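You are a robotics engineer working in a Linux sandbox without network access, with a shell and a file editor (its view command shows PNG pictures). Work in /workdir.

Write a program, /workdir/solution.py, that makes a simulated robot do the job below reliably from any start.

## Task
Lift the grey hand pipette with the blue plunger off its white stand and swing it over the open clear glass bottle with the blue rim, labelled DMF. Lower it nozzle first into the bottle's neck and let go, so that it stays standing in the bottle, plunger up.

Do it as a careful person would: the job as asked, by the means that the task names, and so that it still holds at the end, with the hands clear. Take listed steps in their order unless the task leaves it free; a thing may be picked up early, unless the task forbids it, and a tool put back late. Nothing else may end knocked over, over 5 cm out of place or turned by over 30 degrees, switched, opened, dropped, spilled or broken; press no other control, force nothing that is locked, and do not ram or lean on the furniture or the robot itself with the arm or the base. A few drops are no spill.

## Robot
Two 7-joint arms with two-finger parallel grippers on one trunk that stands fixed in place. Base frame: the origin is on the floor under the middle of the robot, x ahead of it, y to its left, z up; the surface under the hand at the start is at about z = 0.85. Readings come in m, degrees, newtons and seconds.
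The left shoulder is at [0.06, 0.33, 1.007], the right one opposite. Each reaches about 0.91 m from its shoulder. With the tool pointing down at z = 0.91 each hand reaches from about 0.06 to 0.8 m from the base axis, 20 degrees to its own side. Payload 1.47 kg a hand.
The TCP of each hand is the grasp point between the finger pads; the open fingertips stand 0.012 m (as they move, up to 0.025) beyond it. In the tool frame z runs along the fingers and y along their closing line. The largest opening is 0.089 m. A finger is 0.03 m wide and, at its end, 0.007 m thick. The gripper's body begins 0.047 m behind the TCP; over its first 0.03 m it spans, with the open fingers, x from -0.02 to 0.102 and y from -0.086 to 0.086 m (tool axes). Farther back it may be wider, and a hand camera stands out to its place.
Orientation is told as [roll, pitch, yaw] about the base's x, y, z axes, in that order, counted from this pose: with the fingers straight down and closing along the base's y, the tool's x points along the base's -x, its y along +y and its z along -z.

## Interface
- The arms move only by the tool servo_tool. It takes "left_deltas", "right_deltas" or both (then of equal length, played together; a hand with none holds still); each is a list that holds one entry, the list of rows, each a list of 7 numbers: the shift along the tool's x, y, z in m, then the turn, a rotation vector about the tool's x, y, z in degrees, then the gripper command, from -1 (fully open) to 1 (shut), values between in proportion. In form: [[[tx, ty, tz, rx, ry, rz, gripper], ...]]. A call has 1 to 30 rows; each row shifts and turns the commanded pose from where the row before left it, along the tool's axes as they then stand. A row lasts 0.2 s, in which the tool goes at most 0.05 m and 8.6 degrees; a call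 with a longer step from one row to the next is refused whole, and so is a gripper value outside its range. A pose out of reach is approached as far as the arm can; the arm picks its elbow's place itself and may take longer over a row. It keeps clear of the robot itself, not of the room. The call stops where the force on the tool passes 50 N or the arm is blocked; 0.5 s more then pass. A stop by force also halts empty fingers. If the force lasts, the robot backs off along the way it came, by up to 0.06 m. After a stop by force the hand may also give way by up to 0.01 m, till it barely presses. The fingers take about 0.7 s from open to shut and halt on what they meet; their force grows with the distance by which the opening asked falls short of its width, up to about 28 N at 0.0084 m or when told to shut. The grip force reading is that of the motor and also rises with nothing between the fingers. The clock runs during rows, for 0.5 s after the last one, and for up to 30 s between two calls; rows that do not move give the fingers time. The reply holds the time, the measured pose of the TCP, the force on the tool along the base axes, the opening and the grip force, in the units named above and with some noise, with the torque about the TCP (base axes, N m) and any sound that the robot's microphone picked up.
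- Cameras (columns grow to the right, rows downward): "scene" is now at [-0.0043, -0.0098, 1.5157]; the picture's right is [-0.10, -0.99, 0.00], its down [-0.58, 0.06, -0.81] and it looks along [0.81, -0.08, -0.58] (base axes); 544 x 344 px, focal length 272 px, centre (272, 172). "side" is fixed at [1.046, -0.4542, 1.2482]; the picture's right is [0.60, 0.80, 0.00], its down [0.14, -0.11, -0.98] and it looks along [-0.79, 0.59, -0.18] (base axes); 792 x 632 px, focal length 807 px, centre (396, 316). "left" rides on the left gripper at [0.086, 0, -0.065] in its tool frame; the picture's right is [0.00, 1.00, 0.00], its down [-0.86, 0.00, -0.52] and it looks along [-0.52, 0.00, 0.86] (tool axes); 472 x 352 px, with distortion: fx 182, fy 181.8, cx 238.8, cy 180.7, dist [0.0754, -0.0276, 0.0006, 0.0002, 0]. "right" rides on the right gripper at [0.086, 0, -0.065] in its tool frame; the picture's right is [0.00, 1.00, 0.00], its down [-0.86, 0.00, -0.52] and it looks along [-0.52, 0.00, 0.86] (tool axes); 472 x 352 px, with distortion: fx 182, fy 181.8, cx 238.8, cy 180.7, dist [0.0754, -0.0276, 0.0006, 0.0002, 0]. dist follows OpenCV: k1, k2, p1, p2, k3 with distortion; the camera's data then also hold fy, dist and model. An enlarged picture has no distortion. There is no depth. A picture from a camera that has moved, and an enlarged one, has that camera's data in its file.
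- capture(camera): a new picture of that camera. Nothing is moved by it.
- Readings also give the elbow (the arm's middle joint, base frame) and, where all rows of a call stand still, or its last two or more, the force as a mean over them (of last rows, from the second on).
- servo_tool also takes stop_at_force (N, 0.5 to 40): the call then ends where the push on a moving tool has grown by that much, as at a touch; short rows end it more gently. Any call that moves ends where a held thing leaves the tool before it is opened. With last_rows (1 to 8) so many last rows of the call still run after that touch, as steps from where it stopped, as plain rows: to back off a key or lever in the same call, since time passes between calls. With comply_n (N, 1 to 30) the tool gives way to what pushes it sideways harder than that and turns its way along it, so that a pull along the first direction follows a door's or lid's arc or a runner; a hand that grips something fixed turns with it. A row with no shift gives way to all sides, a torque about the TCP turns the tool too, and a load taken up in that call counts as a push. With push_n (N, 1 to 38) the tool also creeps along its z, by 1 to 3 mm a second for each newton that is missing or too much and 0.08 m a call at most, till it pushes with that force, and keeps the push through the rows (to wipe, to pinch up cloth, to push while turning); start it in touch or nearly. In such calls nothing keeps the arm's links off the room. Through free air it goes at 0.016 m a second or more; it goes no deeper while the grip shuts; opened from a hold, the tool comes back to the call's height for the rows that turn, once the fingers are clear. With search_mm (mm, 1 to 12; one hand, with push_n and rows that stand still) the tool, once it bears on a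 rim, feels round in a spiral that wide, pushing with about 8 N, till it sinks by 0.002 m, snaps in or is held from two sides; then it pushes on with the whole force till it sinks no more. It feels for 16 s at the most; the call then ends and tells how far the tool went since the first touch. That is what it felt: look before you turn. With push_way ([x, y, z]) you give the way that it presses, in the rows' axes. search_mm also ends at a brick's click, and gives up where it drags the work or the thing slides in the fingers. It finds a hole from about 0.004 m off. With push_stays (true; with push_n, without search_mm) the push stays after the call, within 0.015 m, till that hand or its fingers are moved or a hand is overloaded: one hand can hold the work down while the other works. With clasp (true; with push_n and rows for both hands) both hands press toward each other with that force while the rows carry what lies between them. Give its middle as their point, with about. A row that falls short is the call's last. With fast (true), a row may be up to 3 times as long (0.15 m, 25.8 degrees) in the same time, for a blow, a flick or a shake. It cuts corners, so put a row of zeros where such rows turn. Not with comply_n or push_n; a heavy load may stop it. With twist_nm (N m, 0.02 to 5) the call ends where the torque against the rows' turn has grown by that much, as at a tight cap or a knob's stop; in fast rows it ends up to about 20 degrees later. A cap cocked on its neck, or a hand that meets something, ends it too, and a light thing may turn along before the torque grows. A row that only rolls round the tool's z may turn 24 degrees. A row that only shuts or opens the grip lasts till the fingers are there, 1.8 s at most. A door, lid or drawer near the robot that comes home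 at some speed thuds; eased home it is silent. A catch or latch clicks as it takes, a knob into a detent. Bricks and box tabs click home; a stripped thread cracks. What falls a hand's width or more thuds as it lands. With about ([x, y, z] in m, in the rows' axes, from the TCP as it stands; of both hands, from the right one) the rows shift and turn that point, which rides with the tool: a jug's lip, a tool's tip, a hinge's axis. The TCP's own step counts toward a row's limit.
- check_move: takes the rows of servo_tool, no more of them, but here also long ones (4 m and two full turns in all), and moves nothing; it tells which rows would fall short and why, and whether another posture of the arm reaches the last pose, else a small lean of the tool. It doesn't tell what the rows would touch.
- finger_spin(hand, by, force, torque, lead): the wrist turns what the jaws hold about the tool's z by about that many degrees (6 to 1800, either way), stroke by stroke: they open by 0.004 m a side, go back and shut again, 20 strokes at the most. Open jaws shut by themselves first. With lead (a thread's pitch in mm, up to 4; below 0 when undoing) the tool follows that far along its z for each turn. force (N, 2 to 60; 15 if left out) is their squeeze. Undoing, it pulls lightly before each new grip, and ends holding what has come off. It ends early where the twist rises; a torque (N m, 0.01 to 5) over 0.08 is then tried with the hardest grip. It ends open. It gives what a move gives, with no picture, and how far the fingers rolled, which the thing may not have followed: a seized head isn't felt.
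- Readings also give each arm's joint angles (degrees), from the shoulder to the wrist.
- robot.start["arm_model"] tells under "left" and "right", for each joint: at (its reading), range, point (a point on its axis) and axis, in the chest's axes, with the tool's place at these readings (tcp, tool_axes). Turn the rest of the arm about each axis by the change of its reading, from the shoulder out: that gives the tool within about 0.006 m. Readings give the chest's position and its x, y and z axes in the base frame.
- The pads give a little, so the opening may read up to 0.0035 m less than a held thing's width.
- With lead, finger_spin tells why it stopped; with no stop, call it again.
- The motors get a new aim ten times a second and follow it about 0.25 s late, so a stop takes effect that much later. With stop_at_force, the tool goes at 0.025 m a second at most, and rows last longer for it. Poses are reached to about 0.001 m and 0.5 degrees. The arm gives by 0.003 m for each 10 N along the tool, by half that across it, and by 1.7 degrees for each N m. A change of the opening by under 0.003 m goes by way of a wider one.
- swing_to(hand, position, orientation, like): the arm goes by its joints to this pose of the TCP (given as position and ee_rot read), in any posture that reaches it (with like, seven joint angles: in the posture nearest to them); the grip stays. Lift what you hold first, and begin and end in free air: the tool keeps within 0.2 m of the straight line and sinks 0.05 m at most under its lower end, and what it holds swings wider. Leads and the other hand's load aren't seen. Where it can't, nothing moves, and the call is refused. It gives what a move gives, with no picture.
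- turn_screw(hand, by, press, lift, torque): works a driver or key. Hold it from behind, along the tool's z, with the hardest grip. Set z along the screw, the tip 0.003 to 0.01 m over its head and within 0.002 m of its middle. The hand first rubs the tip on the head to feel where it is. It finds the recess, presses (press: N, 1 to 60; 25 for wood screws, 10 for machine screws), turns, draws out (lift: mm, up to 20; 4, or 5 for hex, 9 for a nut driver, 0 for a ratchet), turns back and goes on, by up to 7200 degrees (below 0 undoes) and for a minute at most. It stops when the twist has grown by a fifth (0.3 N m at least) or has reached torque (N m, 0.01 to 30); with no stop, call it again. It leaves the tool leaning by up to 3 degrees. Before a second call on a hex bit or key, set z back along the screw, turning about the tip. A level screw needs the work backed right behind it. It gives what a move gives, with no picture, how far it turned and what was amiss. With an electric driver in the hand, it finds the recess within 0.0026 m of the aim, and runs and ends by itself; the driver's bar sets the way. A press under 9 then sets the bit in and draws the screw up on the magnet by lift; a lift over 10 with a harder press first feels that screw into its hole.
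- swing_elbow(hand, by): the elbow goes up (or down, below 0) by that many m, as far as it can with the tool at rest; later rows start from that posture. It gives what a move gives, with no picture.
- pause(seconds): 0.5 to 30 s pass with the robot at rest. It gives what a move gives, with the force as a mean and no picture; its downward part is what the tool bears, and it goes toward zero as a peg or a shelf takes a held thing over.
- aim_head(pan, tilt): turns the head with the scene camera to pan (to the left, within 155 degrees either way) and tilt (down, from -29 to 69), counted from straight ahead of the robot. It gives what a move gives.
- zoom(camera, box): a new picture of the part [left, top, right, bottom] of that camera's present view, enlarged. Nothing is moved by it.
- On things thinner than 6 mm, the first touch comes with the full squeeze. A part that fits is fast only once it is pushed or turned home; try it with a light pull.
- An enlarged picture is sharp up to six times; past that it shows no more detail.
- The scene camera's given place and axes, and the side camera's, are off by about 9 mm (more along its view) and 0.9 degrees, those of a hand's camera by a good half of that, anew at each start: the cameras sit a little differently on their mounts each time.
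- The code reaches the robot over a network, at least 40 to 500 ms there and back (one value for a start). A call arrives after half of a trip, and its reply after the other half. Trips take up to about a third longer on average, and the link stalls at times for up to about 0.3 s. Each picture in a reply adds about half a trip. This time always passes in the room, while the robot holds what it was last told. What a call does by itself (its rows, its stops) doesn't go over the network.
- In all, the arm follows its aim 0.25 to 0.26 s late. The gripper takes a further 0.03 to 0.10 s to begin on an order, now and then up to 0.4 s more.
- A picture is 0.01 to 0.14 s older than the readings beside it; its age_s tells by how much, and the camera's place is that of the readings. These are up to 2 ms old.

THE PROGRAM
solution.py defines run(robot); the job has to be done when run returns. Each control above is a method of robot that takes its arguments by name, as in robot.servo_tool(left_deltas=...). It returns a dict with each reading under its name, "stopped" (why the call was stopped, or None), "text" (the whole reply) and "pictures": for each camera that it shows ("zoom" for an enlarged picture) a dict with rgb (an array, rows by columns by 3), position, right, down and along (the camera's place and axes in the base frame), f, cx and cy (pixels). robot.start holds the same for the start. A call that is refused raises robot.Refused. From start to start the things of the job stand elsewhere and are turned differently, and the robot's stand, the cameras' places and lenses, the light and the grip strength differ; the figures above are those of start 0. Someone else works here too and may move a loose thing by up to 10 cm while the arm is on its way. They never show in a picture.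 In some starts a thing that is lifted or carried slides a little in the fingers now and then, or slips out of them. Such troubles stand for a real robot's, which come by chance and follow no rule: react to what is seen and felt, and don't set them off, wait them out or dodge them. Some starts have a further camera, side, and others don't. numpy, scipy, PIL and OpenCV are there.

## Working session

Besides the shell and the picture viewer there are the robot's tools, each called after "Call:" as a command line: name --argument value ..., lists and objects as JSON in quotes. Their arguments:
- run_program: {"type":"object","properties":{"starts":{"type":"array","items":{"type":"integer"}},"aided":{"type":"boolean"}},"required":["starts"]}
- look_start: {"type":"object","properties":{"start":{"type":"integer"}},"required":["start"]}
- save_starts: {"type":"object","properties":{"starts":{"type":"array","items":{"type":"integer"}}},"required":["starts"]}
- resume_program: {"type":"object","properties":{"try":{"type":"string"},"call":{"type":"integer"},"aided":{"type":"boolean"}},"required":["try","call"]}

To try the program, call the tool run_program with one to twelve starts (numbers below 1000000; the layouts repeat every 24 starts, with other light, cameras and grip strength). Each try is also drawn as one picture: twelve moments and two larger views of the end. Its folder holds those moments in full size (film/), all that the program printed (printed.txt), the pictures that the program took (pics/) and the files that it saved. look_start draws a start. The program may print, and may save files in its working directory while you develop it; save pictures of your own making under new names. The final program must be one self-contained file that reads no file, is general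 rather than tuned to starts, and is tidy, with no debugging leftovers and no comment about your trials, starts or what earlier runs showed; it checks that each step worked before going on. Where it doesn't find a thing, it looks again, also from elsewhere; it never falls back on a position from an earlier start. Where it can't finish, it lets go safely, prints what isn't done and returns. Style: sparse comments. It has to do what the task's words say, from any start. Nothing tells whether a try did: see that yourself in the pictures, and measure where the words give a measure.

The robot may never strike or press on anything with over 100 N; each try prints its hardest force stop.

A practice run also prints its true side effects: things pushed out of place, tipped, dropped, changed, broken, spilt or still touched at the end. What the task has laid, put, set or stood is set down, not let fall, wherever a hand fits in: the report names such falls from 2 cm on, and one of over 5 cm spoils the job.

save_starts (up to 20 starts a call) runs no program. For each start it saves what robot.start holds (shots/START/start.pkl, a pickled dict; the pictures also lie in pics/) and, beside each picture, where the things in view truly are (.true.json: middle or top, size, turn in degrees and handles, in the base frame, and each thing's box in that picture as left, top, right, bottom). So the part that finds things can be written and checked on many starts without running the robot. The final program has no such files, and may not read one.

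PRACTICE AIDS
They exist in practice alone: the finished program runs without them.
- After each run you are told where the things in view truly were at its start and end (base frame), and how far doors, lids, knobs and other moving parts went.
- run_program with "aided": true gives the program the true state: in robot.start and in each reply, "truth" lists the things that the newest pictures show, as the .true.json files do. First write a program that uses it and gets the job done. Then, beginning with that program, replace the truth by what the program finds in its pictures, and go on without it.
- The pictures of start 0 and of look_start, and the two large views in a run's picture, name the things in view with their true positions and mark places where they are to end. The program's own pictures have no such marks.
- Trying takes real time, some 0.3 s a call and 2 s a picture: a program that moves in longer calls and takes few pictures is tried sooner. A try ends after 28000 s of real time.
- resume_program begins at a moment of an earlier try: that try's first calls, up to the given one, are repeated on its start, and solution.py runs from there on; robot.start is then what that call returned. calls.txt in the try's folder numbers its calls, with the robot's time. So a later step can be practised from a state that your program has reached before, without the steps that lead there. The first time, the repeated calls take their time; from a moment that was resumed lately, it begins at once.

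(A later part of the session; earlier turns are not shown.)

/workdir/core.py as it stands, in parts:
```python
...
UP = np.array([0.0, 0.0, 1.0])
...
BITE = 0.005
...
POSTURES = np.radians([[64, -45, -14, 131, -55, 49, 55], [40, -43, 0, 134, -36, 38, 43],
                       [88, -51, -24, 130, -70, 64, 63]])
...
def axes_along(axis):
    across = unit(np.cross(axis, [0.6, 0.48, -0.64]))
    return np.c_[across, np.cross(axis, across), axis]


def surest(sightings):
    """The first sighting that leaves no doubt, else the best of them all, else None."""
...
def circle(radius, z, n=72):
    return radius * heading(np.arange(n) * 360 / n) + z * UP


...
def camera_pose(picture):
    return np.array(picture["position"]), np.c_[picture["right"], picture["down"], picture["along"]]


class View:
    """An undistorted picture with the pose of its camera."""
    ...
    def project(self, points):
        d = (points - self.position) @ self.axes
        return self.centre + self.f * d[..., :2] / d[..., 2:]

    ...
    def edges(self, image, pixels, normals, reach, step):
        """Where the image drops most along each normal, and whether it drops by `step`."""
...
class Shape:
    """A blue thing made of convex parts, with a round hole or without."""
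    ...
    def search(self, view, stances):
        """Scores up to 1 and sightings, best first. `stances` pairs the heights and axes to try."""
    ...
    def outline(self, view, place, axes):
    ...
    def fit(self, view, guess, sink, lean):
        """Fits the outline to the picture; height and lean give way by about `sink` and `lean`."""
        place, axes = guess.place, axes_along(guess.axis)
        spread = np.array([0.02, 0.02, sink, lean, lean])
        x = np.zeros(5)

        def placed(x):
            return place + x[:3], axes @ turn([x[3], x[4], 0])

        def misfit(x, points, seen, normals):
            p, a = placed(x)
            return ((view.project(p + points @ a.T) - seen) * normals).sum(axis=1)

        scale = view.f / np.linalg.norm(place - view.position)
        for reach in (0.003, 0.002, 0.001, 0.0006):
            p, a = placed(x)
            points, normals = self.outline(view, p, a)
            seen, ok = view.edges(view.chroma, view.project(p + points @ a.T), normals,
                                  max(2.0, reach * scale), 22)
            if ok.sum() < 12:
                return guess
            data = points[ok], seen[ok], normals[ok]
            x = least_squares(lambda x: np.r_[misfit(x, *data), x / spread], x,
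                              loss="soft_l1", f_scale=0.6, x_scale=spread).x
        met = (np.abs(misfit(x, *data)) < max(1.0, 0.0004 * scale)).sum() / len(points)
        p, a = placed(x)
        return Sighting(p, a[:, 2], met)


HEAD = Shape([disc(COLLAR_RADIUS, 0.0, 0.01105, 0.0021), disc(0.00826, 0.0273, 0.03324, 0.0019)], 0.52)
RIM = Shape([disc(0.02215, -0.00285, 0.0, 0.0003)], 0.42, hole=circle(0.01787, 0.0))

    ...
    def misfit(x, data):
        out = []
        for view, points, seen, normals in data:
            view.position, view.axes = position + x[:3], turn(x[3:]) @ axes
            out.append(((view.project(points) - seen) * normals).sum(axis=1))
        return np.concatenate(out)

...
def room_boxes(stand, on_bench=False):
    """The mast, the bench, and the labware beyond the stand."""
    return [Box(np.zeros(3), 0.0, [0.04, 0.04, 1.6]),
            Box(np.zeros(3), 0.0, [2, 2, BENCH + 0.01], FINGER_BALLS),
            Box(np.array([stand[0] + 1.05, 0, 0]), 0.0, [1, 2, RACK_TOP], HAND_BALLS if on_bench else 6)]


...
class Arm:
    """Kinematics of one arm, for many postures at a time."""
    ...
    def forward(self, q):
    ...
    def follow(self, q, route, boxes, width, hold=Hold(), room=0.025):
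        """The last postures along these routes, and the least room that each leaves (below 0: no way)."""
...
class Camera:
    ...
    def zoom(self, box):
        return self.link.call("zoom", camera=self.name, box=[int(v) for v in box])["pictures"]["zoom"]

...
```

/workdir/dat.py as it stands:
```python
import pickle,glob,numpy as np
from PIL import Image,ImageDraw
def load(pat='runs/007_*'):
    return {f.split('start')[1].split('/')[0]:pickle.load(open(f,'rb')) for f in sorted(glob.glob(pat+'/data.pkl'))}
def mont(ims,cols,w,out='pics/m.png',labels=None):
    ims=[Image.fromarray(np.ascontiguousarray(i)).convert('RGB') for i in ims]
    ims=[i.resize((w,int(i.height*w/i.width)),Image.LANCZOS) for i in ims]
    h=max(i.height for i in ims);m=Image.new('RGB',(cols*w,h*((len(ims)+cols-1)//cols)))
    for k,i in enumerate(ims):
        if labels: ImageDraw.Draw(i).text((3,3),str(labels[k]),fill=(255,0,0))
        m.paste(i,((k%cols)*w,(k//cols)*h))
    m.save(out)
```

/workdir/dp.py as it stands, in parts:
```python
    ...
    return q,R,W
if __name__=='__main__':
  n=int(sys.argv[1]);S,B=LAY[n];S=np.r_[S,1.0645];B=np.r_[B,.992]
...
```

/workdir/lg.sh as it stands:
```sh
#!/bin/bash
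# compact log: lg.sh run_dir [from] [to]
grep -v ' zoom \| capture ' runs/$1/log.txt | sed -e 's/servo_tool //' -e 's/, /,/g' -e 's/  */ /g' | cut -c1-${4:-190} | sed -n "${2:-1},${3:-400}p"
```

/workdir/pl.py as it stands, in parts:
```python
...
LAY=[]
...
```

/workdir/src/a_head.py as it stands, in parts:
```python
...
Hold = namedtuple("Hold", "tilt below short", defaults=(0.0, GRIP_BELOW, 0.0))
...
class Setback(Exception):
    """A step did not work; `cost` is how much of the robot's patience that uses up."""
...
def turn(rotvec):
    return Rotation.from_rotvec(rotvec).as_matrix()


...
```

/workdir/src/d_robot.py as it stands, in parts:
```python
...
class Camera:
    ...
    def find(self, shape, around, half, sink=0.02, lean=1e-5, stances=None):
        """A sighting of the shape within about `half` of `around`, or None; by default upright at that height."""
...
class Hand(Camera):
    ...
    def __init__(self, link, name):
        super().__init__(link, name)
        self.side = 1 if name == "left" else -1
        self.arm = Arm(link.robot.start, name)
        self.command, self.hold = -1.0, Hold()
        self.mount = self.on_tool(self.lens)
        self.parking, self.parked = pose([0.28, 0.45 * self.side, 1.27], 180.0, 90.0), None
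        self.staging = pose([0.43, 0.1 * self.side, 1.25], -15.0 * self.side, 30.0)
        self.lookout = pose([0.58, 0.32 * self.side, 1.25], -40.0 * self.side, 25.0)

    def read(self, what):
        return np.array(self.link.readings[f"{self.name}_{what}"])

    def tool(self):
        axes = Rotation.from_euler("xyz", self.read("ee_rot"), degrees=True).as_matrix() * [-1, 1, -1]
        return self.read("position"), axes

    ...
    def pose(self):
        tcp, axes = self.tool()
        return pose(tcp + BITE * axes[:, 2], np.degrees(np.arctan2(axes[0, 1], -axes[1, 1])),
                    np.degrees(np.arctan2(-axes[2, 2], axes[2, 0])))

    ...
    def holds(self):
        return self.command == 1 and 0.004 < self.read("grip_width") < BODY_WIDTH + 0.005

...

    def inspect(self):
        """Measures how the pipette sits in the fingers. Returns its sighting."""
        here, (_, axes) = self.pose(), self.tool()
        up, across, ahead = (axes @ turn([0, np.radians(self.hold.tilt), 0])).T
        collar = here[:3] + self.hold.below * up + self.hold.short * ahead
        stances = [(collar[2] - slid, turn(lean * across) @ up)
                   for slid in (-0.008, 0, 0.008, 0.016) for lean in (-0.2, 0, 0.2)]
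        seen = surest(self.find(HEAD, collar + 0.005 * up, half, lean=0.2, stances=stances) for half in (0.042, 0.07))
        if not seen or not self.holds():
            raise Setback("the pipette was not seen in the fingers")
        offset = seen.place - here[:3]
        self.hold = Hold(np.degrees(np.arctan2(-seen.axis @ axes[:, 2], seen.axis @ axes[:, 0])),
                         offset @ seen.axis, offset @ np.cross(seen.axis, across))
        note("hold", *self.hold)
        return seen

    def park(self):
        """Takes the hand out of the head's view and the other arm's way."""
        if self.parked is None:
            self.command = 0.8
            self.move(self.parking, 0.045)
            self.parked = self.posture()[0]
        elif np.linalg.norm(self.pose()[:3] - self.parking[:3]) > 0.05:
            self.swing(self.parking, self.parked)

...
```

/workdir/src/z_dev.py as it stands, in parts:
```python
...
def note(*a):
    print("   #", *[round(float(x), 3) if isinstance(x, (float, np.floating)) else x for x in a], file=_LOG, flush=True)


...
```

```bash
cd /workdir && ./lg.sh 019_start25 | cut -c1-150 | tail -52; echo; ./lg.sh 019_start4 | cut -c1-150 | tail -42
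```

```text
12 t=17.4 l [0.3625,-0.0875,1.2097] [0.4,70.1,-179.7] q[83,-10,-4,113,-73,75,99] F[-0.5,0.3,-0.8] w0.0089 0.1 
13 t=18.9 l [0.3625,-0.0875,1.2095] [0.4,70.1,-179.8] q[83,-10,-4,113,-73,75,99] F[-0.2,-0.4,0.2] w0.089 0.0 
15 t=20.4 l [0.3625,-0.0875,1.2095] [0.4,70.1,-179.8] q[83,-10,-4,113,-73,75,99] F[-0.4,0.0,-0.3] w0.0453 0.1 
 # calibrate 1.0 [-7.9664 -0.5335 -3.5702]
 # find left False 1 0.974 [ 0.4995 -0.0703 1.0651] [0. 0. 1.] 0.7
 # facing 0.0 0.897
 # find left True 1 0.87 [0.5615 0.2908 0.9923] [-0. -0. 1.] 0.912
 # stay 0.076 0.0
22 t=23.7 l [0.3835,-0.0694,1.0742] [-0.3,81.9,179.8] q[78,-4,-2,132,-92,74,127] F[0.6,0.6,-0.2] w0.0453 0.2 
 # find left False 1 0.94 [ 0.4999 -0.07 1.0651] [ 0. -0. 1.] 0.975
24 t=25.5 l [0.4309,-0.0706,1.034] [-100.4,89.8,79.9] q[75,6,-5,131,-104,77,139] F[-0.4,-0.2,-0.3] w0.0453 0.2 
 # find left False 1 0.797 [ 0.5001 -0.0702 1.0649] [-0. 0. 1.] 0.988
26 t=27.8 l [0.4963,-0.0718,1.0351] [99.3,89.7,-80.8] q[74,11,-13,125,-110,69,141] F[0.1,-0.3,-0.2] w0.0453 0.0 
27 t=29.0 l [0.4954,-0.0696,1.0341] [-101.6,89.8,78.3] q[74,11,-13,126,-110,69,140] F[-0.1,0.5,0.5] w0.0453 0.2 
 # find left False 1 0.873 [ 0.5001 -0.0698 1.065 ] [0. 0. 1.] 0.975
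29 t=30.5 l [0.4954,-0.0696,1.0341] [-102.7,89.8,77.2] q[74,11,-13,126,-110,69,140] F[0.8,0.5,-0.7] w0.0204 22.7 
30 t=31.7 l [0.495,-0.069,1.0396] [-94.3,89.7,85.5] q[74,10,-13,126,-110,69,140] F[-1.3,-1.0,-1.6] w0.0204 22.8 
 # find left False 12 0.893 [ 0.4999 -0.0689 1.0701] [-0.0022 -0.0022 1. ] 0.925
 # hold 0.102 0.031 -0.0
32 t=33.8 l [0.4378,-0.0704,1.0401] [89.6,89.7,-90.1] q[78,6,-9,130,-104,76,139] F[-0.2,-1.3,-0.9] w0.0204 22.7 
33 t=35.1 l [0.4392,-0.0694,1.0581] [-179.5,83.3,0.3] q[78,7,-9,131,-109,81,141] F[-0.5,0.0,-0.3] w0.0204 22.7 
34 t=37.3 l [0.4386,-0.0724,1.2391] [-179.1,82.8,0.8] q[76,-8,-6,121,-106,74,116] F[-0.2,0.0,-1.4] w0.0097 20.1 
 # find left False 12 0.602 [ 0.4124 -0.0717 1.2513] [-0.3128 -0.0036 0.9498] 0.362
 # find left False 12 0.919 [ 0.4079 -0.0718 1.2503] [-0.1415 -0.0015 0.9899] 0.525
 # find left False 12 0.925 [ 0.4099 -0.0716 1.2498] [-0.1773 -0.0135 0.9841] 0.412
 # hold 0.933 0.016 -0.034
 # delivery 0.049 30.0 0.0 0.0
39 t=42.6 l [0.5633,0.2958,1.2386] [178.8,82.9,29.1] q[59,-29,-29,137,-119,73,114] F[0.6,-0.2,0.0] w0.0097 20.5 
 # find left False 12 0.838 [0.5363 0.2803 1.2502] [-0.121 -0.0665 0.9904] 0.6
 # find left False 12 0.833 [0.5364 0.2802 1.2501] [-0.1198 -0.0637 0.9908] 0.562
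 # find left False 12 0.808 [0.5363 0.2802 1.2503] [-0.122 -0.0673 0.9902] 0.562
 # hold 0.836 0.016 -0.034
 # delivery 0.05 30.0 0.0 0.0
44 t=45.7 l [0.5643,0.2922,1.167] [-178.9,83.4,30.8] q[58,-24,-30,143,-122,74,125] F[0.4,0.3,-0.9] w0.0097 20.7 
 # find left False 12 0.827 [0.5375 0.2771 1.179 ] [-0.1139 -0.0673 0.9912] 0.6
 # find left False 12 0.825 [0.5376 0.2771 1.1791] [-0.1149 -0.0656 0.9912] 0.575
 # find left False 12 0.803 [0.5373 0.2771 1.1792] [-0.1124 -0.0668 0.9914] 0.562
 # hold 1.003 0.016 -0.034
 # aim [ 1.0152 -2.6005 -0.0599]
50 t=51.4 l [0.5886,0.3062,1.0884] [10.6,89.1,-139.3] q[60,-15,-38,142,-121,67,133] F[-0.6,-0.3,-1.3] w0.0097 20.1 
 # find left False 12 0.849 [0.5629 0.2917 1.1043] [-0.0011 0.0034 1. ] 0.562
 # find left False 12 0.859 [0.5628 0.2917 1.1042] [0.0039 0.0072 1. ] 0.588
 # find left False 12 0.852 [0.5629 0.2917 1.1042] [0.0001 0.0041 1. ] 0.562
 # find left False 12 0.819 [0.5627 0.2917 1.1044] [0.0018 0.0047 1. ] 0.562
 # hold 0.485 0.016 -0.035
 # aim [-0.0596 0.8207 -0.0057]
56 t=56.6 l [0.5912,0.3074,1.0195] [-1.5,81.4,-151.2] q[59,-8,-40,141,-117,60,138] F[0.8,-0.4,-0.5] w0.0097 20.5 
57 t=58.0 l [0.5912,0.3074,1.0193] [-1.5,81.5,-151.2] q[59,-7,-40,142,-118,60,138] F[-0.3,1.2,-0.7] w0.0138 0.1 
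58 t=59.4 l [0.5912,0.3074,1.0194] [-1.4,81.5,-151.1] q[59,-7,-40,141,-118,60,138] F[0.7,-0.1,0.3] w0.0514 0.1 
59 t=62.2 l [0.5061,0.2605,1.0351] [1.9,81.5,-148.1] q[65,-23,-29,153,-106,75,132] F[-0.4,0.3,0.6] w0.0514 0.2 
 # find left False 1 0.808 [0.5728 0.2904 1.024 ] [ 0.1852 -0.0083 0.9827] 0.988
61 t=64.6 l [0.5077,0.2599,1.2422] [-0.1,81.5,-150.2] q[66,-37,-22,134,-96,79,98] F[1.0,-0.4,0.7] w0.0514 0.1 

 # facing -1.0 0.884
 # find left True 1 0.612 [ 0.6595 -0.1311 0.9911] [-0. -0. 1.] 0.75
 # stay 0.035 17.0
 # plans [(0.0398,64,-1.0),(0.0356,64,-19.0)]
29 t=36.9 l [0.4391,-0.153,1.0745] [-1.6,82.0,-164.3] q[40,33,47,95,-99,105,120] F[-0.5,0.2,-0.5] w0.0452 0.1 
 # find left False 1 0.936 [ 0.5498 -0.12 1.0645] [ 0. -0. 1.] 0.963
31 t=39.2 l [0.4831,-0.1412,1.0329] [88.6,89.7,-74.6] q[40,38,41,98,-108,105,126] F[0.3,-0.1,0.3] w0.0452 0.0 
 # find left False 1 0.813 [ 0.55 -0.1199 1.0645] [ 0. -0. 1.] 0.925
33 t=42.0 l [0.5457,-0.1208,1.0343] [-134.6,89.8,62.3] q[34,38,39,96,-112,99,124] F[0.2,-0.5,0.5] w0.0452 0.0 
 # find left False 1 0.896 [ 0.5504 -0.12 1.0646] [ 0. -0. 1.] 0.988
35 t=44.0 l [0.5456,-0.1208,1.0343] [-138.5,89.8,58.4] q[34,38,39,96,-112,99,124] F[-0.1,0.0,0.9] w0.0204 27.6 
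36 t=45.4 l [0.5456,-0.122,1.0385] [-104.1,89.8,93.3] q[34,38,39,95,-112,99,124] F[0.4,0.0,-0.7] w0.0204 28.2 
 # find left False 12 0.921 [ 0.5502 -0.1207 1.0688] [ 0.0012 -0.0044 1. ] 0.975
 # hold -0.041 0.03 -0.0
38 t=48.0 l [0.4895,-0.1189,1.0394] [73.1,89.7,-89.9] q[36,34,42,102,-107,103,127] F[-0.3,0.6,-0.1] w0.0204 28.0 
39 t=49.5 l [0.4896,-0.1208,1.0588] [-179.5,83.3,17.5] q[39,34,39,102,-112,107,127] F[0.0,-0.1,-0.4] w0.0204 27.6 
40 t=52.0 l [0.4888,-0.1216,1.2397] [179.8,82.8,16.8] q[36,22,42,92,-110,100,107] F[0.4,1.0,-1.5] w0.0204 27.7 
 # find left False 12 0.875 [ 0.4893 -0.1213 1.2701] [-0.122 -0.0408 0.9917] 0.988
 # hold 0.188 0.03 -0.001
 # delivery 0.006 -90.0 45.0 0.06
42 t=57.3 l [0.5734,-0.1123,1.2428] [0.2,52.1,143.4] q[2,10,44,88,-19,34,16] F[0.1,-0.1,-0.2] w0.0204 28.2 
43 t=61.9 l [0.6595,-0.1061,1.2394] [178.8,83.2,-91.0] q[-18,77,102,73,-2,33,-72] F[-0.1,-0.5,-0.7] w0.0204 27.5 
 # find left False 12 0.852 [ 0.6585 -0.1073 1.2672] [0.0014 0.143 0.9897] 0.988
 # hold 1.425 0.027 0.0
 # delivery 0.024 -90.0 0.0 0.12
45 t=64.8 swing_elbow l [0.6595,-0.1059,1.2398] [179.5,83.3,-90.3] q[-8,42,51,68,72,54,-103] F[-0.8,-0.3,-1.2] w0.0204 27.9 
46 t=66.9 l [0.6594,-0.1016,1.1537] [-177.6,83.2,-87.8] q[-12,46,52,76,74,54,-115] F[-0.3,0.1,-1.6] w0.0204 28.0 
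 # find right True 1 0.674 [ 0.6671 -0.1261 0.9879] [-0. -0. 1.] 0.825
 # watch right 0.236 0.003
 # find left False 12 0.873 [ 0.6586 -0.1031 1.1782] [-0.0041 0.136 0.9907] 0.988
 # hold 1.023 0.024 -0.0
 # aim [-2.3493 -0.1409 0.0097]
51 t=73.1 l [0.6594,-0.1261,1.0766] [8.4,88.9,98.4] q[-7,49,48,76,70,50,-115] F[-0.1,-0.7,-0.8] w0.0204 28.1 
 # find left False 12 0.907 [ 0.6589 -0.131 1.1009] [0.003 0.0003 1. ] 0.95
 # hold 1.108 0.024 -0.0
 # aim [-0.1013 -0.8869 0.0006]
53 t=77.6 l [0.66,-0.1302,1.0124] [0.7,80.9,90.6] q[-3,51,43,76,65,47,-114] F[0.0,0.2,-1.0] w0.0204 28.0 
54 t=83.6 l [0.66,-0.1302,1.0123] [0.6,80.9,90.6] q[-3,51,43,76,65,47,-114] F[0.7,0.2,-1.1] w0.0246 0.1 
55 t=85.0 l [0.66,-0.1303,1.0127] [0.6,80.9,90.5] q[-3,51,43,76,65,47,-114] F[-0.7,-0.3,0.4] w0.0518 0.1 
56 t=87.5 l [0.6585,-0.0669,1.0228] [0.2,80.9,90.3] q[-12,45,44,84,66,52,-116] F[0.0,-0.3,-0.5] w0.0518 0.0 
 # find left False 1 0.814 [ 0.6604 -0.1433 1.0232] [ 0.0095 -0.1692 0.9855] 0.975
58 t=90.5 l [0.6599,-0.0649,1.2408] [0.1,80.9,90.3] q[-8,36,43,64,57,60,-87] F[0.3,-0.4,0.4] w0.0518 0.0 
```

View /workdir/runs/019_start25/film.png

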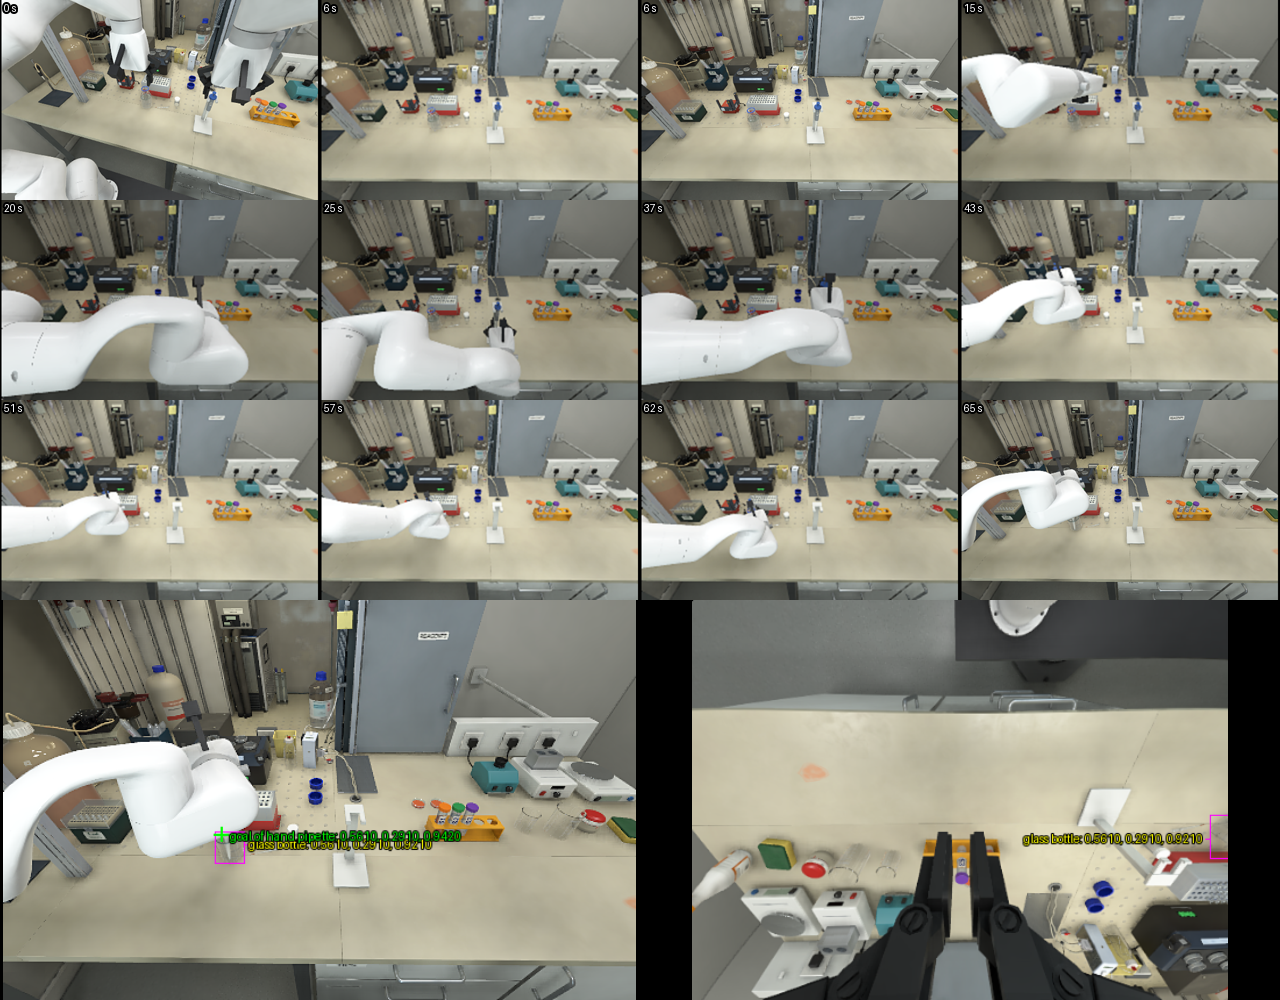

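```bash
cd /workdir && ls runs/019_start25/pics/*.png | tail -18 | tr '\n' ' '; cat > /tmp/ds.py <<'EOF'
import sys; sys.path.insert(0,'/workdir')
from core import *
import glob,json
from dat import mont
from PIL import Image
def load(f):
    c=json.load(open(f[:-4]+'.json'));c['rgb']=np.array(Image.open(f).convert('RGB'));return c
if __name__=='__main__':
  ims=[]
  for f in sorted(glob.glob('runs/019_start25/pics/*zoom.png'))[-16:]:
    c=load(f);p,a=camera_pose(c)
    if p[2]>1.45 or p[1]<-.3: continue
    V=View(c,p,a);z=p[2]-0.066
    fo=HEAD.search(V,[(z+d,UP) for d in(-.005,0,.005)])
    if not fo: continue
    s=max((HEAD.fit(V,g,.02,.2) for _,g in fo[:3]),key=lambda s:s.met)
    pts,n=HEAD.outline(V,s.place,axes_along(s.axis));uv=V.project(s.place+pts@axes_along(s.axis).T)
    seen,ok=V.edges(V.chroma,uv,n,max(2,.0006*V.f/.075),22)
    im=c['rgb'].copy()
    for u,w,o in zip(uv,seen,ok): cv2.circle(im,tuple(u.round().astype(int)),2,((0,255,0) if np.linalg.norm(u-w)<max(1,.0004*V.f/.075) else (255,255,0)) if o else (255,0,0),-1)
    ims.append(im);print(f,V.f,s)
  mont(ims[:6],3,560)
EOF
python /tmp/ds.py
```

```text
runs/019_start25/pics/042_zoom.png runs/019_start25/pics/043_zoom.png runs/019_start25/pics/044_zoom.png runs/019_start25/pics/047_zoom.png runs/019_start25/pics/048_zoom.png runs/019_start25/pics/049_zoom.png runs/019_start25/pics/050_zoom.png runs/019_start25/pics/052_zoom.png runs/019_start25/pics/053_zoom.png runs/019_start25/pics/054_zoom.png runs/019_start25/pics/055_zoom.png runs/019_start25/pics/056_zoom.png runs/019_start25/pics/059_zoom.png runs/019_start25/pics/060_zoom.png runs/019_start25/pics/061_zoom.png runs/019_start25/pics/062_zoom.png runs/019_start25/pics/063_zoom.png runs/019_start25/pics/070_zoom.png runs/019_start25/pics/044_zoom.png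 182.5 Sighting(place=array([ 0.41225475, -0.07224186,  1.2580993 ]), axis=array([-0.18229908, -0.0106314 ,  0.98318565]), met=np.float64(0.4))
runs/019_start25/pics/047_zoom.png 274.8 Sighting(place=array([0.54025601, 0.28185469, 1.25828383]), axis=array([-0.16295684, -0.08545925,  0.98292512]), met=np.float64(0.45))
runs/019_start25/pics/048_zoom.png 182.5 Sighting(place=array([0.54085275, 0.28213527, 1.25820919]), axis=array([-0.17726448, -0.09477434,  0.97958927]), met=np.float64(0.425))
runs/019_start25/pics/049_zoom.png 206.0 Sighting(place=array([0.54087296, 0.2822564 , 1.25808148]), axis=array([-0.17029006, -0.09432068,  0.98086946]), met=np.float64(0.425))
runs/019_start25/pics/050_zoom.png 412.5 Sighting(place=array([0.53861457, 0.28082326, 1.25840437]), axis=array([-0.11914275, -0.06171671,  0.99095714]), met=np.float64(0.5625))
runs/019_start25/pics/053_zoom.png 272.5 Sighting(place=array([0.54085326, 0.2782588 , 1.18704512]), axis=array([-0.13733146, -0.07540915,  0.98765051]), met=np.float64(0.4625))
runs/019_start25/pics/054_zoom.png 182.5 Sighting(place=array([0.54205721, 0.27895594, 1.18701464]), axis=array([-0.16481276, -0.09351774,  0.98188145]), met=np.float64(0.4125))
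runs/019_start25/pics/055_zoom.png 206.7 Sighting(place=array([0.54203461, 0.27893901, 1.18722647]), axis=array([-0.17514331, -0.09731254,  0.97972195]), met=np.float64(0.4125))
runs/019_start25/pics/056_zoom.png 408.8 Sighting(place=array([0.53969091, 0.27766476, 1.18736898]), axis=array([-0.11130713, -0.06171913,  0.99186767]), met=np.float64(0.55))
runs/019_start25/pics/059_zoom.png 273.7 Sighting(place=array([0.56668241, 0.29321656, 1.11186574]), axis=array([-8.83652968e-03,  5.15087715e-04,  9.99960824e-01]), met=np.float64(0.55))
runs/019_start25/pics/060_zoom.png 182.5 Sighting(place=array([0.56819299, 0.29397016, 1.11103829]), axis=array([-0.02958188, -0.00930731,  0.99951903]), met=np.float64(0.3875))
runs/019_start25/pics/061_zoom.png 240.9 Sighting(place=array([0.56659722, 0.29327848, 1.11179857]), axis=array([-6.47618870e-03,  3.27978236e-04,  9.99978975e-01]), met=np.float64(0.5375))
runs/019_start25/pics/062_zoom.png 288.2 Sighting(place=array([0.56617321, 0.29294498, 1.11200957]), axis=array([5.08649000e-04, 7.86350837e-03, 9.99968953e-01]), met=np.float64(0.5625))
runs/019_start25/pics/063_zoom.png 376.9 Sighting(place=array([0.56599728, 0.29283151, 1.11212514]), axis=array([0.00164076, 0.00908828, 0.99995735]), met=np.float64(0.55))
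runs/019_start25/pics/070_zoom.png 457.2 Sighting(place=array([0.54007994, 0.27339948, 1.0611    ]), axis=array([0., 0., 1.]), met=0.0)
```

View /workdir/pics/m.png

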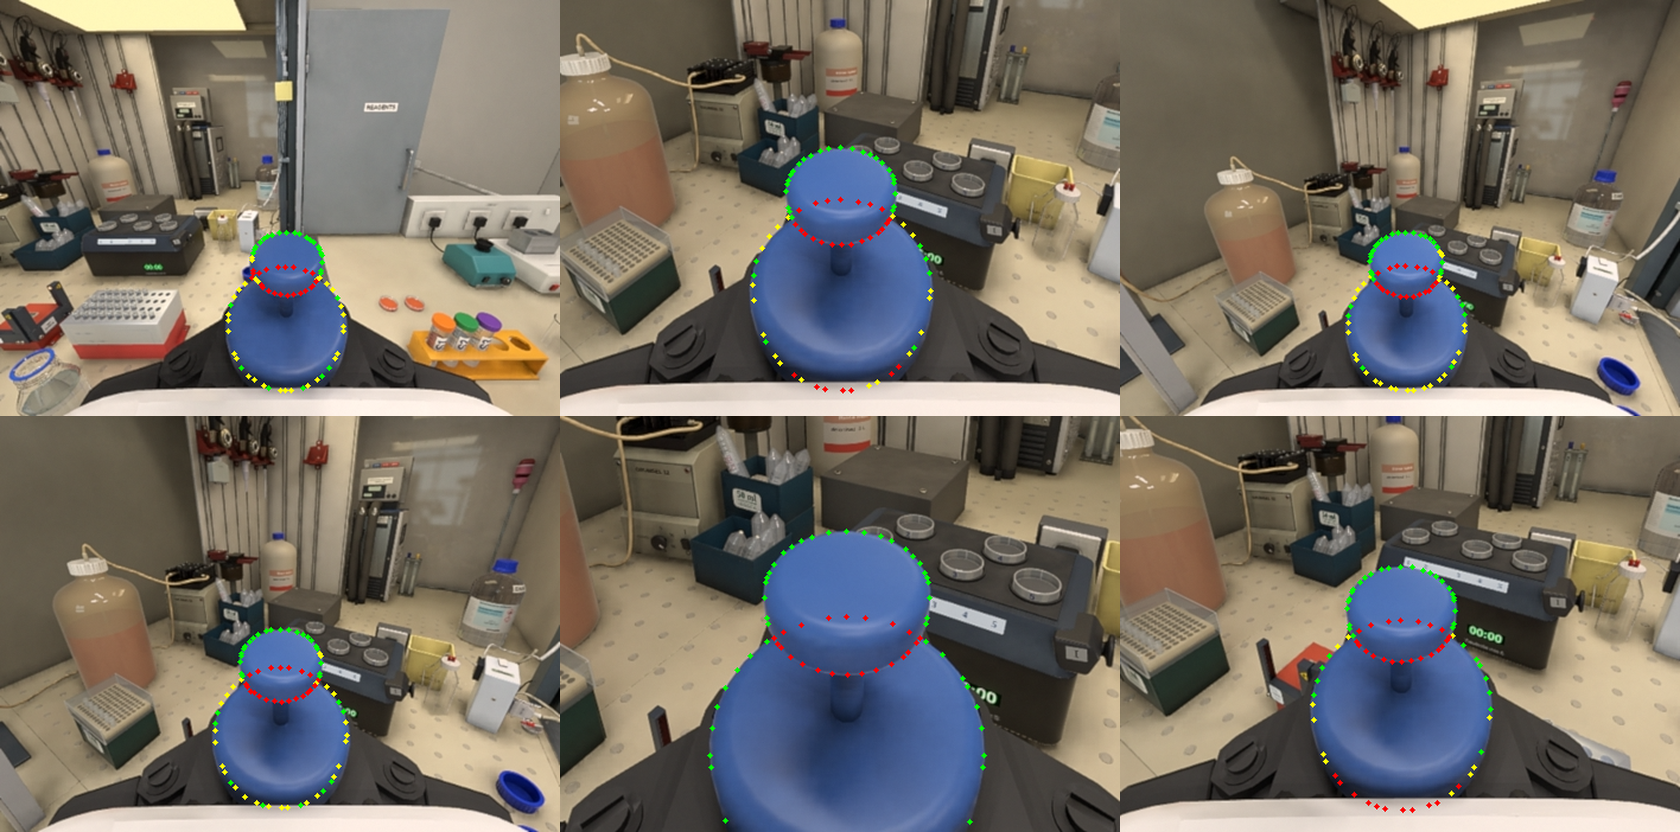

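```bash
cd /workdir && cp core.py /tmp/core_bak.py && for L in 'loss="cauchy", f_scale=0.6' 'loss="cauchy", f_scale=0.3' 'loss="arctan", f_scale=0.8'; do sed "s/loss=\"soft_l1\", f_scale=0.6/$L/" /tmp/core_bak.py > core.py; echo $L; python /tmp/ds.py | sed -e 's/runs.*pics.//' -e 's/Sighting(place=array//' -e 's/np.float64//' | cut -c1-170 | head -9; done; cp /tmp/core_bak.py core.py
```

```text
loss="cauchy", f_scale=0.6
044_zoom.png 182.5 ([ 0.4098517 , -0.07248051,  1.25841941]), axis=array([-0.12956243,  0.00100627,  0.99157076]), met=(0.5125))
047_zoom.png 274.8 ([0.53870177, 0.28095732, 1.25839059]), axis=array([-0.12004128, -0.06219599,  0.99081873]), met=(0.6125))
048_zoom.png 182.5 ([0.54103114, 0.28211187, 1.25833259]), axis=array([-0.18669274, -0.09606166,  0.97771058]), met=(0.5))
049_zoom.png 206.0 ([0.5386865 , 0.28086258, 1.25833839]), axis=array([-0.11825253, -0.06123699,  0.99109352]), met=(0.5625))
050_zoom.png 412.5 ([0.53861173, 0.28082022, 1.25841398]), axis=array([-0.11981528, -0.0620723 ,  0.99085384]), met=(0.5625))
053_zoom.png 272.5 ([0.53980009, 0.27768594, 1.187221  ]), axis=array([-0.1119252 , -0.06193818,  0.99178446]), met=(0.6))
054_zoom.png 182.5 ([0.54004996, 0.27776716, 1.18721707]), axis=array([-0.11536891, -0.06358145,  0.99128574]), met=(0.55))
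055_zoom.png 206.7 ([0.53990173, 0.27773011, 1.18725251]), axis=array([-0.11125149, -0.06160023,  0.9918813 ]), met=(0.5875))
056_zoom.png 408.8 ([0.53968773, 0.27766376, 1.18737533]), axis=array([-0.11142777, -0.06192988,  0.99184099]), met=(0.55))
loss="cauchy", f_scale=0.3
044_zoom.png 182.5 ([ 0.40954789, -0.07250379,  1.25850594]), axis=array([-0.12683634,  0.00228078,  0.99192104]), met=(0.5125))
047_zoom.png 274.8 ([0.5387042 , 0.28096402, 1.25843159]), axis=array([-0.12265446, -0.06417131,  0.99037262]), met=(0.6))
048_zoom.png 182.5 ([0.53875974, 0.28083845, 1.25835625]), axis=array([-0.12072127, -0.06171797,  0.990766  ]), met=(0.55))
049_zoom.png 206.0 ([0.53864504, 0.28084977, 1.2583998 ]), axis=array([-0.12054133, -0.0633958 ,  0.99068197]), met=(0.55))
050_zoom.png 412.5 ([0.53857995, 0.28079201, 1.2584285 ]), axis=array([-0.11985395, -0.0619791 ,  0.990855  ]), met=(0.5625))
053_zoom.png 272.5 ([0.53978108, 0.27767573, 1.18724408]), axis=array([-0.11222729, -0.06254896,  0.99171199]), met=(0.5875))
054_zoom.png 182.5 ([0.53985728, 0.27767421, 1.1873102 ]), axis=array([-0.11429254, -0.06436034,  0.99136016]), met=(0.5375))
055_zoom.png 206.7 ([0.53978277, 0.27767799, 1.18733973]), axis=array([-0.1123122 , -0.06344241,  0.99164562]), met=(0.575))
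056_zoom.png 408.8 ([0.53968727, 0.27766288, 1.18737814]), axis=array([-0.11108514, -0.06182949,  0.99188568]), met=(0.55))
loss="arctan", f_scale=0.8
044_zoom.png 182.5 ([ 0.41086552, -0.07287389,  1.25747028]), axis=array([-0.09833435,  0.01135102,  0.99508869]), met=(0.6))
047_zoom.png 274.8 ([0.53869648, 0.28095501, 1.25839266]), axis=array([-0.12006162, -0.06227241,  0.99081146]), met=(0.6125))
048_zoom.png 182.5 ([0.53877689, 0.28081352, 1.2583165 ]), axis=array([-0.11925874, -0.05889855,  0.99111468]), met=(0.575))
049_zoom.png 206.0 ([0.53864657, 0.28083848, 1.25838173]), axis=array([-0.11995652, -0.06249903,  0.99080992]), met=(0.55))
050_zoom.png 412.5 ([0.5386128 , 0.28082419, 1.25841606]), axis=array([-0.11993759, -0.06240322,  0.99081825]), met=(0.5625))
053_zoom.png 272.5 ([0.53978638, 0.27768455, 1.18721737]), axis=array([-0.11148172, -0.06181452,  0.99184212]), met=(0.5875))
054_zoom.png 182.5 ([0.53993684, 0.27769808, 1.18721449]), axis=array([-0.11179428, -0.0612255 ,  0.99184347]), met=(0.5625))
055_zoom.png 206.7 ([0.53981206, 0.27768395, 1.18728014]), axis=array([-0.1103119 , -0.06087019,  0.9920313 ]), met=(0.5875))
056_zoom.png 408.8 ([0.53968835, 0.27766341, 1.18737587]), axis=array([-0.11171403, -0.06212265,  0.99179673]), met=(0.55))
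```

```bash
cd /workdir && python - <<'EOF'
def sub(f,a,b):
    s=open(f).read(); assert s.count(a)==1,(f,a,s.count(a)); open(f,'w').write(s.replace(a,b))
f='src/b_vis.py'
sub(f,'''                              loss="soft_l1", f_scale=0.6, x_scale=spread).x
        met = (np.abs(misfit(x, *data))''','''                              loss="cauchy", f_scale=max(0.35, 0.15 * reach * scale), x_scale=spread).x
        met = (np.abs(misfit(x, *data))''')
sub(f,'''RIM = Shape(''','''HELD_HEAD = Shape(HEAD.parts, 0.4)
RIM = Shape(''')
sub('src/d_robot.py','''        seen = surest(self.find(HEAD, collar + 0.005 * up, half, lean=0.2, stances=stances) for half in (0.042, 0.07))
''','''        seen = surest(self.find(HELD_HEAD, collar + 0.008 * up, half, lean=0.2, stances=stances)
                      for half in (0.042, 0.07))
''')
EOF
./build.sh; python /tmp/ds.py | sed -e 's/runs.*pics.//' -e 's/Sighting(place=array//' -e 's/np.float64//' | cut -c1-170 | head -9
python - <<'EOF'
from core import *
from pl import st
for h,s in (('left',1),('right',-1)):
  a=Arm(st,h)
  for L in (pose([.42,.47*s,1.28],-45.*s,12.),pose([.45,.48*s,1.28],-50.*s,12.),pose([.47,.5*s,1.3],-55.*s,15.)):
    for P in POSTURES:
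        q,room=a.follow(P[None],[pose([.43,.1*s,1.25],-15.*s,30.),L],room_boxes(np.array([.5,0,1])),.01)
        p=a.forward(q)[2][0];print(h,L,room,np.degrees(q[0]).round(),p[3].round(2),p[5].round(2))
EOF
```

```text
044_zoom.png 182.5 ([ 0.41149481, -0.07187426,  1.25821837]), axis=array([-0.16728802, -0.02294996,  0.98564092]), met=(0.4625))
047_zoom.png 274.8 ([0.53870019, 0.28096172, 1.25842427]), axis=array([-0.12209698, -0.06386527,  0.99046128]), met=(0.6125))
048_zoom.png 182.5 ([0.54081653, 0.28147936, 1.25806584]), axis=array([-0.17323258, -0.06898614,  0.9824619 ]), met=(0.3875))
049_zoom.png 206.0 ([0.53916049, 0.28104427, 1.25810955]), axis=array([-0.12327511, -0.05842664,  0.99065109]), met=(0.575))
050_zoom.png 412.5 ([0.53860889, 0.28081803, 1.25841872]), axis=array([-0.12008726, -0.06225547,  0.99080942]), met=(0.5625))
053_zoom.png 272.5 ([0.53978205, 0.27767698, 1.18724024]), axis=array([-0.11213132, -0.0624094 ,  0.99173163]), met=(0.5875))
054_zoom.png 182.5 ([0.53987515, 0.27768349, 1.18729668]), axis=array([-0.11418289, -0.06411283,  0.99138883]), met=(0.5375))
055_zoom.png 206.7 ([0.53978801, 0.27767854, 1.18732854]), axis=array([-0.11185815, -0.06301171,  0.9917244 ]), met=(0.575))
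056_zoom.png 408.8 ([0.53968674, 0.27766354, 1.18737757]), axis=array([-0.11139071, -0.06195593,  0.99184352]), met=(0.55))
left [  0.42   0.47   1.28 -45.    12.  ] [0.023] [  74. -103.  -38.  121.  -42.   68.  -19.] [0.01 0.62 0.98] [0.22 0.64 1.26]
left [  0.42   0.47   1.28 -45.    12.  ] [0.025] [ 64. -95. -44. 122. -29.  61. -28.] [-0.04  0.61  1.02] [0.21 0.63 1.27]
left [  0.42   0.47   1.28 -45.    12.  ] [0.003] [  85. -110.  -30.  119.  -52.   76.  -12.] [0.06 0.62 0.95] [0.22 0.64 1.26]
left [  0.45   0.48   1.28 -50.    12.  ] [0.025] [  79. -100.  -40.  112.  -39.   70.  -25.] [0.04 0.63 1.  ] [0.26 0.66 1.27]
left [  0.45   0.48   1.28 -50.    12.  ] [0.025] [ 70. -92. -47. 114. -26.  64. -34.] [-0.01  0.62  1.03] [0.25 0.65 1.27]
left [  0.45   0.48   1.28 -50.    12.  ] [0.014] [  89. -107.  -32.  111.  -49.   78.  -19.] [0.08 0.62 0.96] [0.26 0.66 1.26]
left [  0.47   0.5    1.3  -55.    15.  ] [0.025] [ 85. -92. -40.  97. -35.  79. -31.] [0.07 0.63 1.04] [0.29 0.69 1.3 ]
left [  0.47   0.5    1.3  -55.    15.  ] [0.025] [ 77. -85. -48.  98. -23.  74. -39.] [0.03 0.62 1.07] [0.28 0.68 1.31]
left [  0.47   0.5    1.3  -55.    15.  ] [0.025] [ 94. -98. -31.  96. -45.  86. -25.] [0.11 0.62 1.01] [0.29 0.7  1.3 ]
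right [ 0.42 -0.47  1.28 45.   12.  ] [0.023] [  74. -103.  -38.  121.  -42.   68.  -19.] [ 0.01 -0.62  0.98] [ 0.22 -0.64  1.26]
right [ 0.42 -0.47  1.28 45.   12.  ] [0.025] [ 64. -95. -44. 122. -29.  61. -28.] [-0.04 -0.61  1.02] [ 0.21 -0.63  1.27]
right [ 0.42 -0.47  1.28 45.   12.  ] [0.004] [  85. -110.  -30.  119.  -52.   76.  -12.] [ 0.06 -0.62  0.95] [ 0.22 -0.64  1.26]
right [ 0.45 -0.48  1.28 50.   12.  ] [0.025] [  79. -100.  -40.  112.  -39.   70.  -25.] [ 0.04 -0.63  1.  ] [ 0.26 -0.66  1.27]
right [ 0.45 -0.48  1.28 50.   12.  ] [0.025] [ 70. -92. -47. 114. -26.  64. -34.] [-0.01 -0.62  1.03] [ 0.25 -0.65  1.27]
right [ 0.45 -0.48  1.28 50.   12.  ] [0.014] [  89. -107.  -32.  111.  -49.   78.  -19.] [ 0.08 -0.62  0.96] [ 0.26 -0.66  1.26]
right [ 0.47 -0.5   1.3  55.   15.  ] [0.025] [ 85. -92. -40.  97. -35.  79. -31.] [ 0.07 -0.63  1.04] [ 0.29 -0.69  1.3 ]
right [ 0.47 -0.5   1.3  55.   15.  ] [0.025] [ 77. -85. -48.  98. -23.  74. -39.] [ 0.03 -0.62  1.07] [ 0.28 -0.68  1.31]
right [ 0.47 -0.5   1.3  55.   15.  ] [0.025] [ 94. -98. -31.  96. -45.  86. -25.] [ 0.11 -0.62  1.01] [ 0.29 -0.7   1.3 ]
```

```bash
cd /workdir && python - <<'EOF'
from core import *
from pl import LAY
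import pickle
np.set_printoptions(precision=2,suppress=True,linewidth=200)
for L0 in ([.3,.45,1.3,180,90],[.33,.43,1.33,180,125],[.33,.43,1.33,160,125],[.33,.43,1.33,150,125],[.35,.43,1.3,150,135],[.35,.43,1.3,165,135]):
  o=[]
  for n in range(0,24,2):
    st=pickle.load(open(f'shots/{n}/start.pkl','rb'))
    for h,s in (('left',1),('right',-1)):
        a=Arm(st,h);L=np.array(L0)*[1,s,1,1,1];L[3]=180+(L0[3]-180)*s
        q=np.radians(st[h+'_joint angles'])[None]
        s0=pose(np.array(st[h+'_position'])-BITE*UP,180.,90.)
        q,room=a.follow(q,[s0,L],[],.01);o.append(np.r_[room*1e3,np.degrees(q[0])])
  o=np.array(o);print(L0,(o[:,0]>0).mean(),o.min(0).round(),o.max(0).round())
print(st['left_ee_rot'])
EOF
```

```text
[0.3, 0.45, 1.3, 180, 90] 0.4583333333333333 [  -9.   13.  -42.  -36.   73.  -35.  122. -180.] [  25.   75.  -22.   -8.   83.   -4.  139. -160.]
[0.33, 0.43, 1.33, 180, 125] 0.9583333333333334 [  -4.   18.  -62.  -19.   98.  -49.   92. -177.] [  25.   71.  -46.  -12.  102.  -12.  112. -151.]
[0.33, 0.43, 1.33, 160, 125] 0.2916666666666667 [  -9.   20.  -66.  -23.   94.  -45.   97. -180.] [  15.   77.  -34.   -4.  101.   -4.  114. -167.]
[0.33, 0.43, 1.33, 150, 125] 0.041666666666666664 [ -11.   20.  -67.  -24.   91.  -43.   98. -181.] [   1.   81.  -29.   -1.  100.   -2.  115. -174.]
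[0.35, 0.43, 1.3, 150, 135] 0.041666666666666664 [ -11.   21.  -81.  -25.  100.  -47.   88. -181.] [   4.   80.  -34.   -2.  112.   -3.  103. -173.]
[0.35, 0.43, 1.3, 165, 135] 0.5416666666666666 [  -7.   21.  -78.  -24.  109.  -52.   82. -179.] [  25.   75.  -46.   -8.  115.   -7.  101. -161.]
[0.0, 0.0, 0.0]
```

```bash
cd /workdir && python - <<'EOF'
def sub(f,a,b):
    s=open(f).read(); assert s.count(a)==1,(f,a,s.count(a)); open(f,'w').write(s.replace(a,b))
def cut(f,a,b,new):
    s=open(f).read(); i=s.index(a); j=s.index(b,i); open(f,'w').write(s[:i]+new+s[j:])
sub('src/b_vis.py','f_scale=max(0.35, 0.15 * reach * scale)','f_scale=0.35')
f='src/d_robot.py'
cut(f,'    def inspect(self):','    def park','''    def inspect(self):
        """Measures how the pipette sits in the fingers. Returns its sighting."""
        here, (_, axes) = self.pose(), self.tool()
        for _ in range(3):
            up, across, ahead = (axes @ turn([0, np.radians(self.hold.tilt), 0])).T
            collar = here[:3] + self.hold.below * up + self.hold.short * ahead
            stances = [(collar[2] - slid, turn(lean * across) @ up)
                       for slid in (-0.008, 0, 0.008, 0.016) for lean in (-0.2, 0, 0.2)]
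            seen = (self.find(HELD_HEAD, collar + 0.008 * up, 0.04, lean=0.2, stances=stances)
                    or self.find(HELD_HEAD, collar, 0.07, lean=0.2, stances=stances))
            if not seen or not self.holds():
                raise Setback("the pipette was not seen in the fingers")
            offset = seen.place - here[:3]
            self.hold = Hold(np.degrees(np.arctan2(-seen.axis @ axes[:, 2], seen.axis @ axes[:, 0])),
                             offset @ seen.axis, offset @ np.cross(seen.axis, across))
            note("hold", *self.hold)
            if np.linalg.norm(seen.place - collar) < 0.005:
                break
        return seen

''')
sub(f,'''        self.parking, self.parked = pose([0.28, 0.45 * self.side, 1.27], 180.0, 90.0), None''','''        self.parking, self.parked = pose([0.34, 0.43 * self.side, 1.32], 180.0 - 18 * self.side, 130.0), None''')
sub(f,'''"""Takes the hand out of the head's view and the other arm's way."""''','''"""Takes the hand out of the head's view and the other arm's way, its camera toward the bench."""''')
sub(f,'''        self.lookout = pose([0.58, 0.32 * self.side, 1.25], -40.0 * self.side, 25.0)''','''        self.lookout = pose([0.58, 0.26 * self.side, 1.25], -30.0 * self.side, 25.0)''')
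EOF
./build.sh
```

```text
(no output)
```

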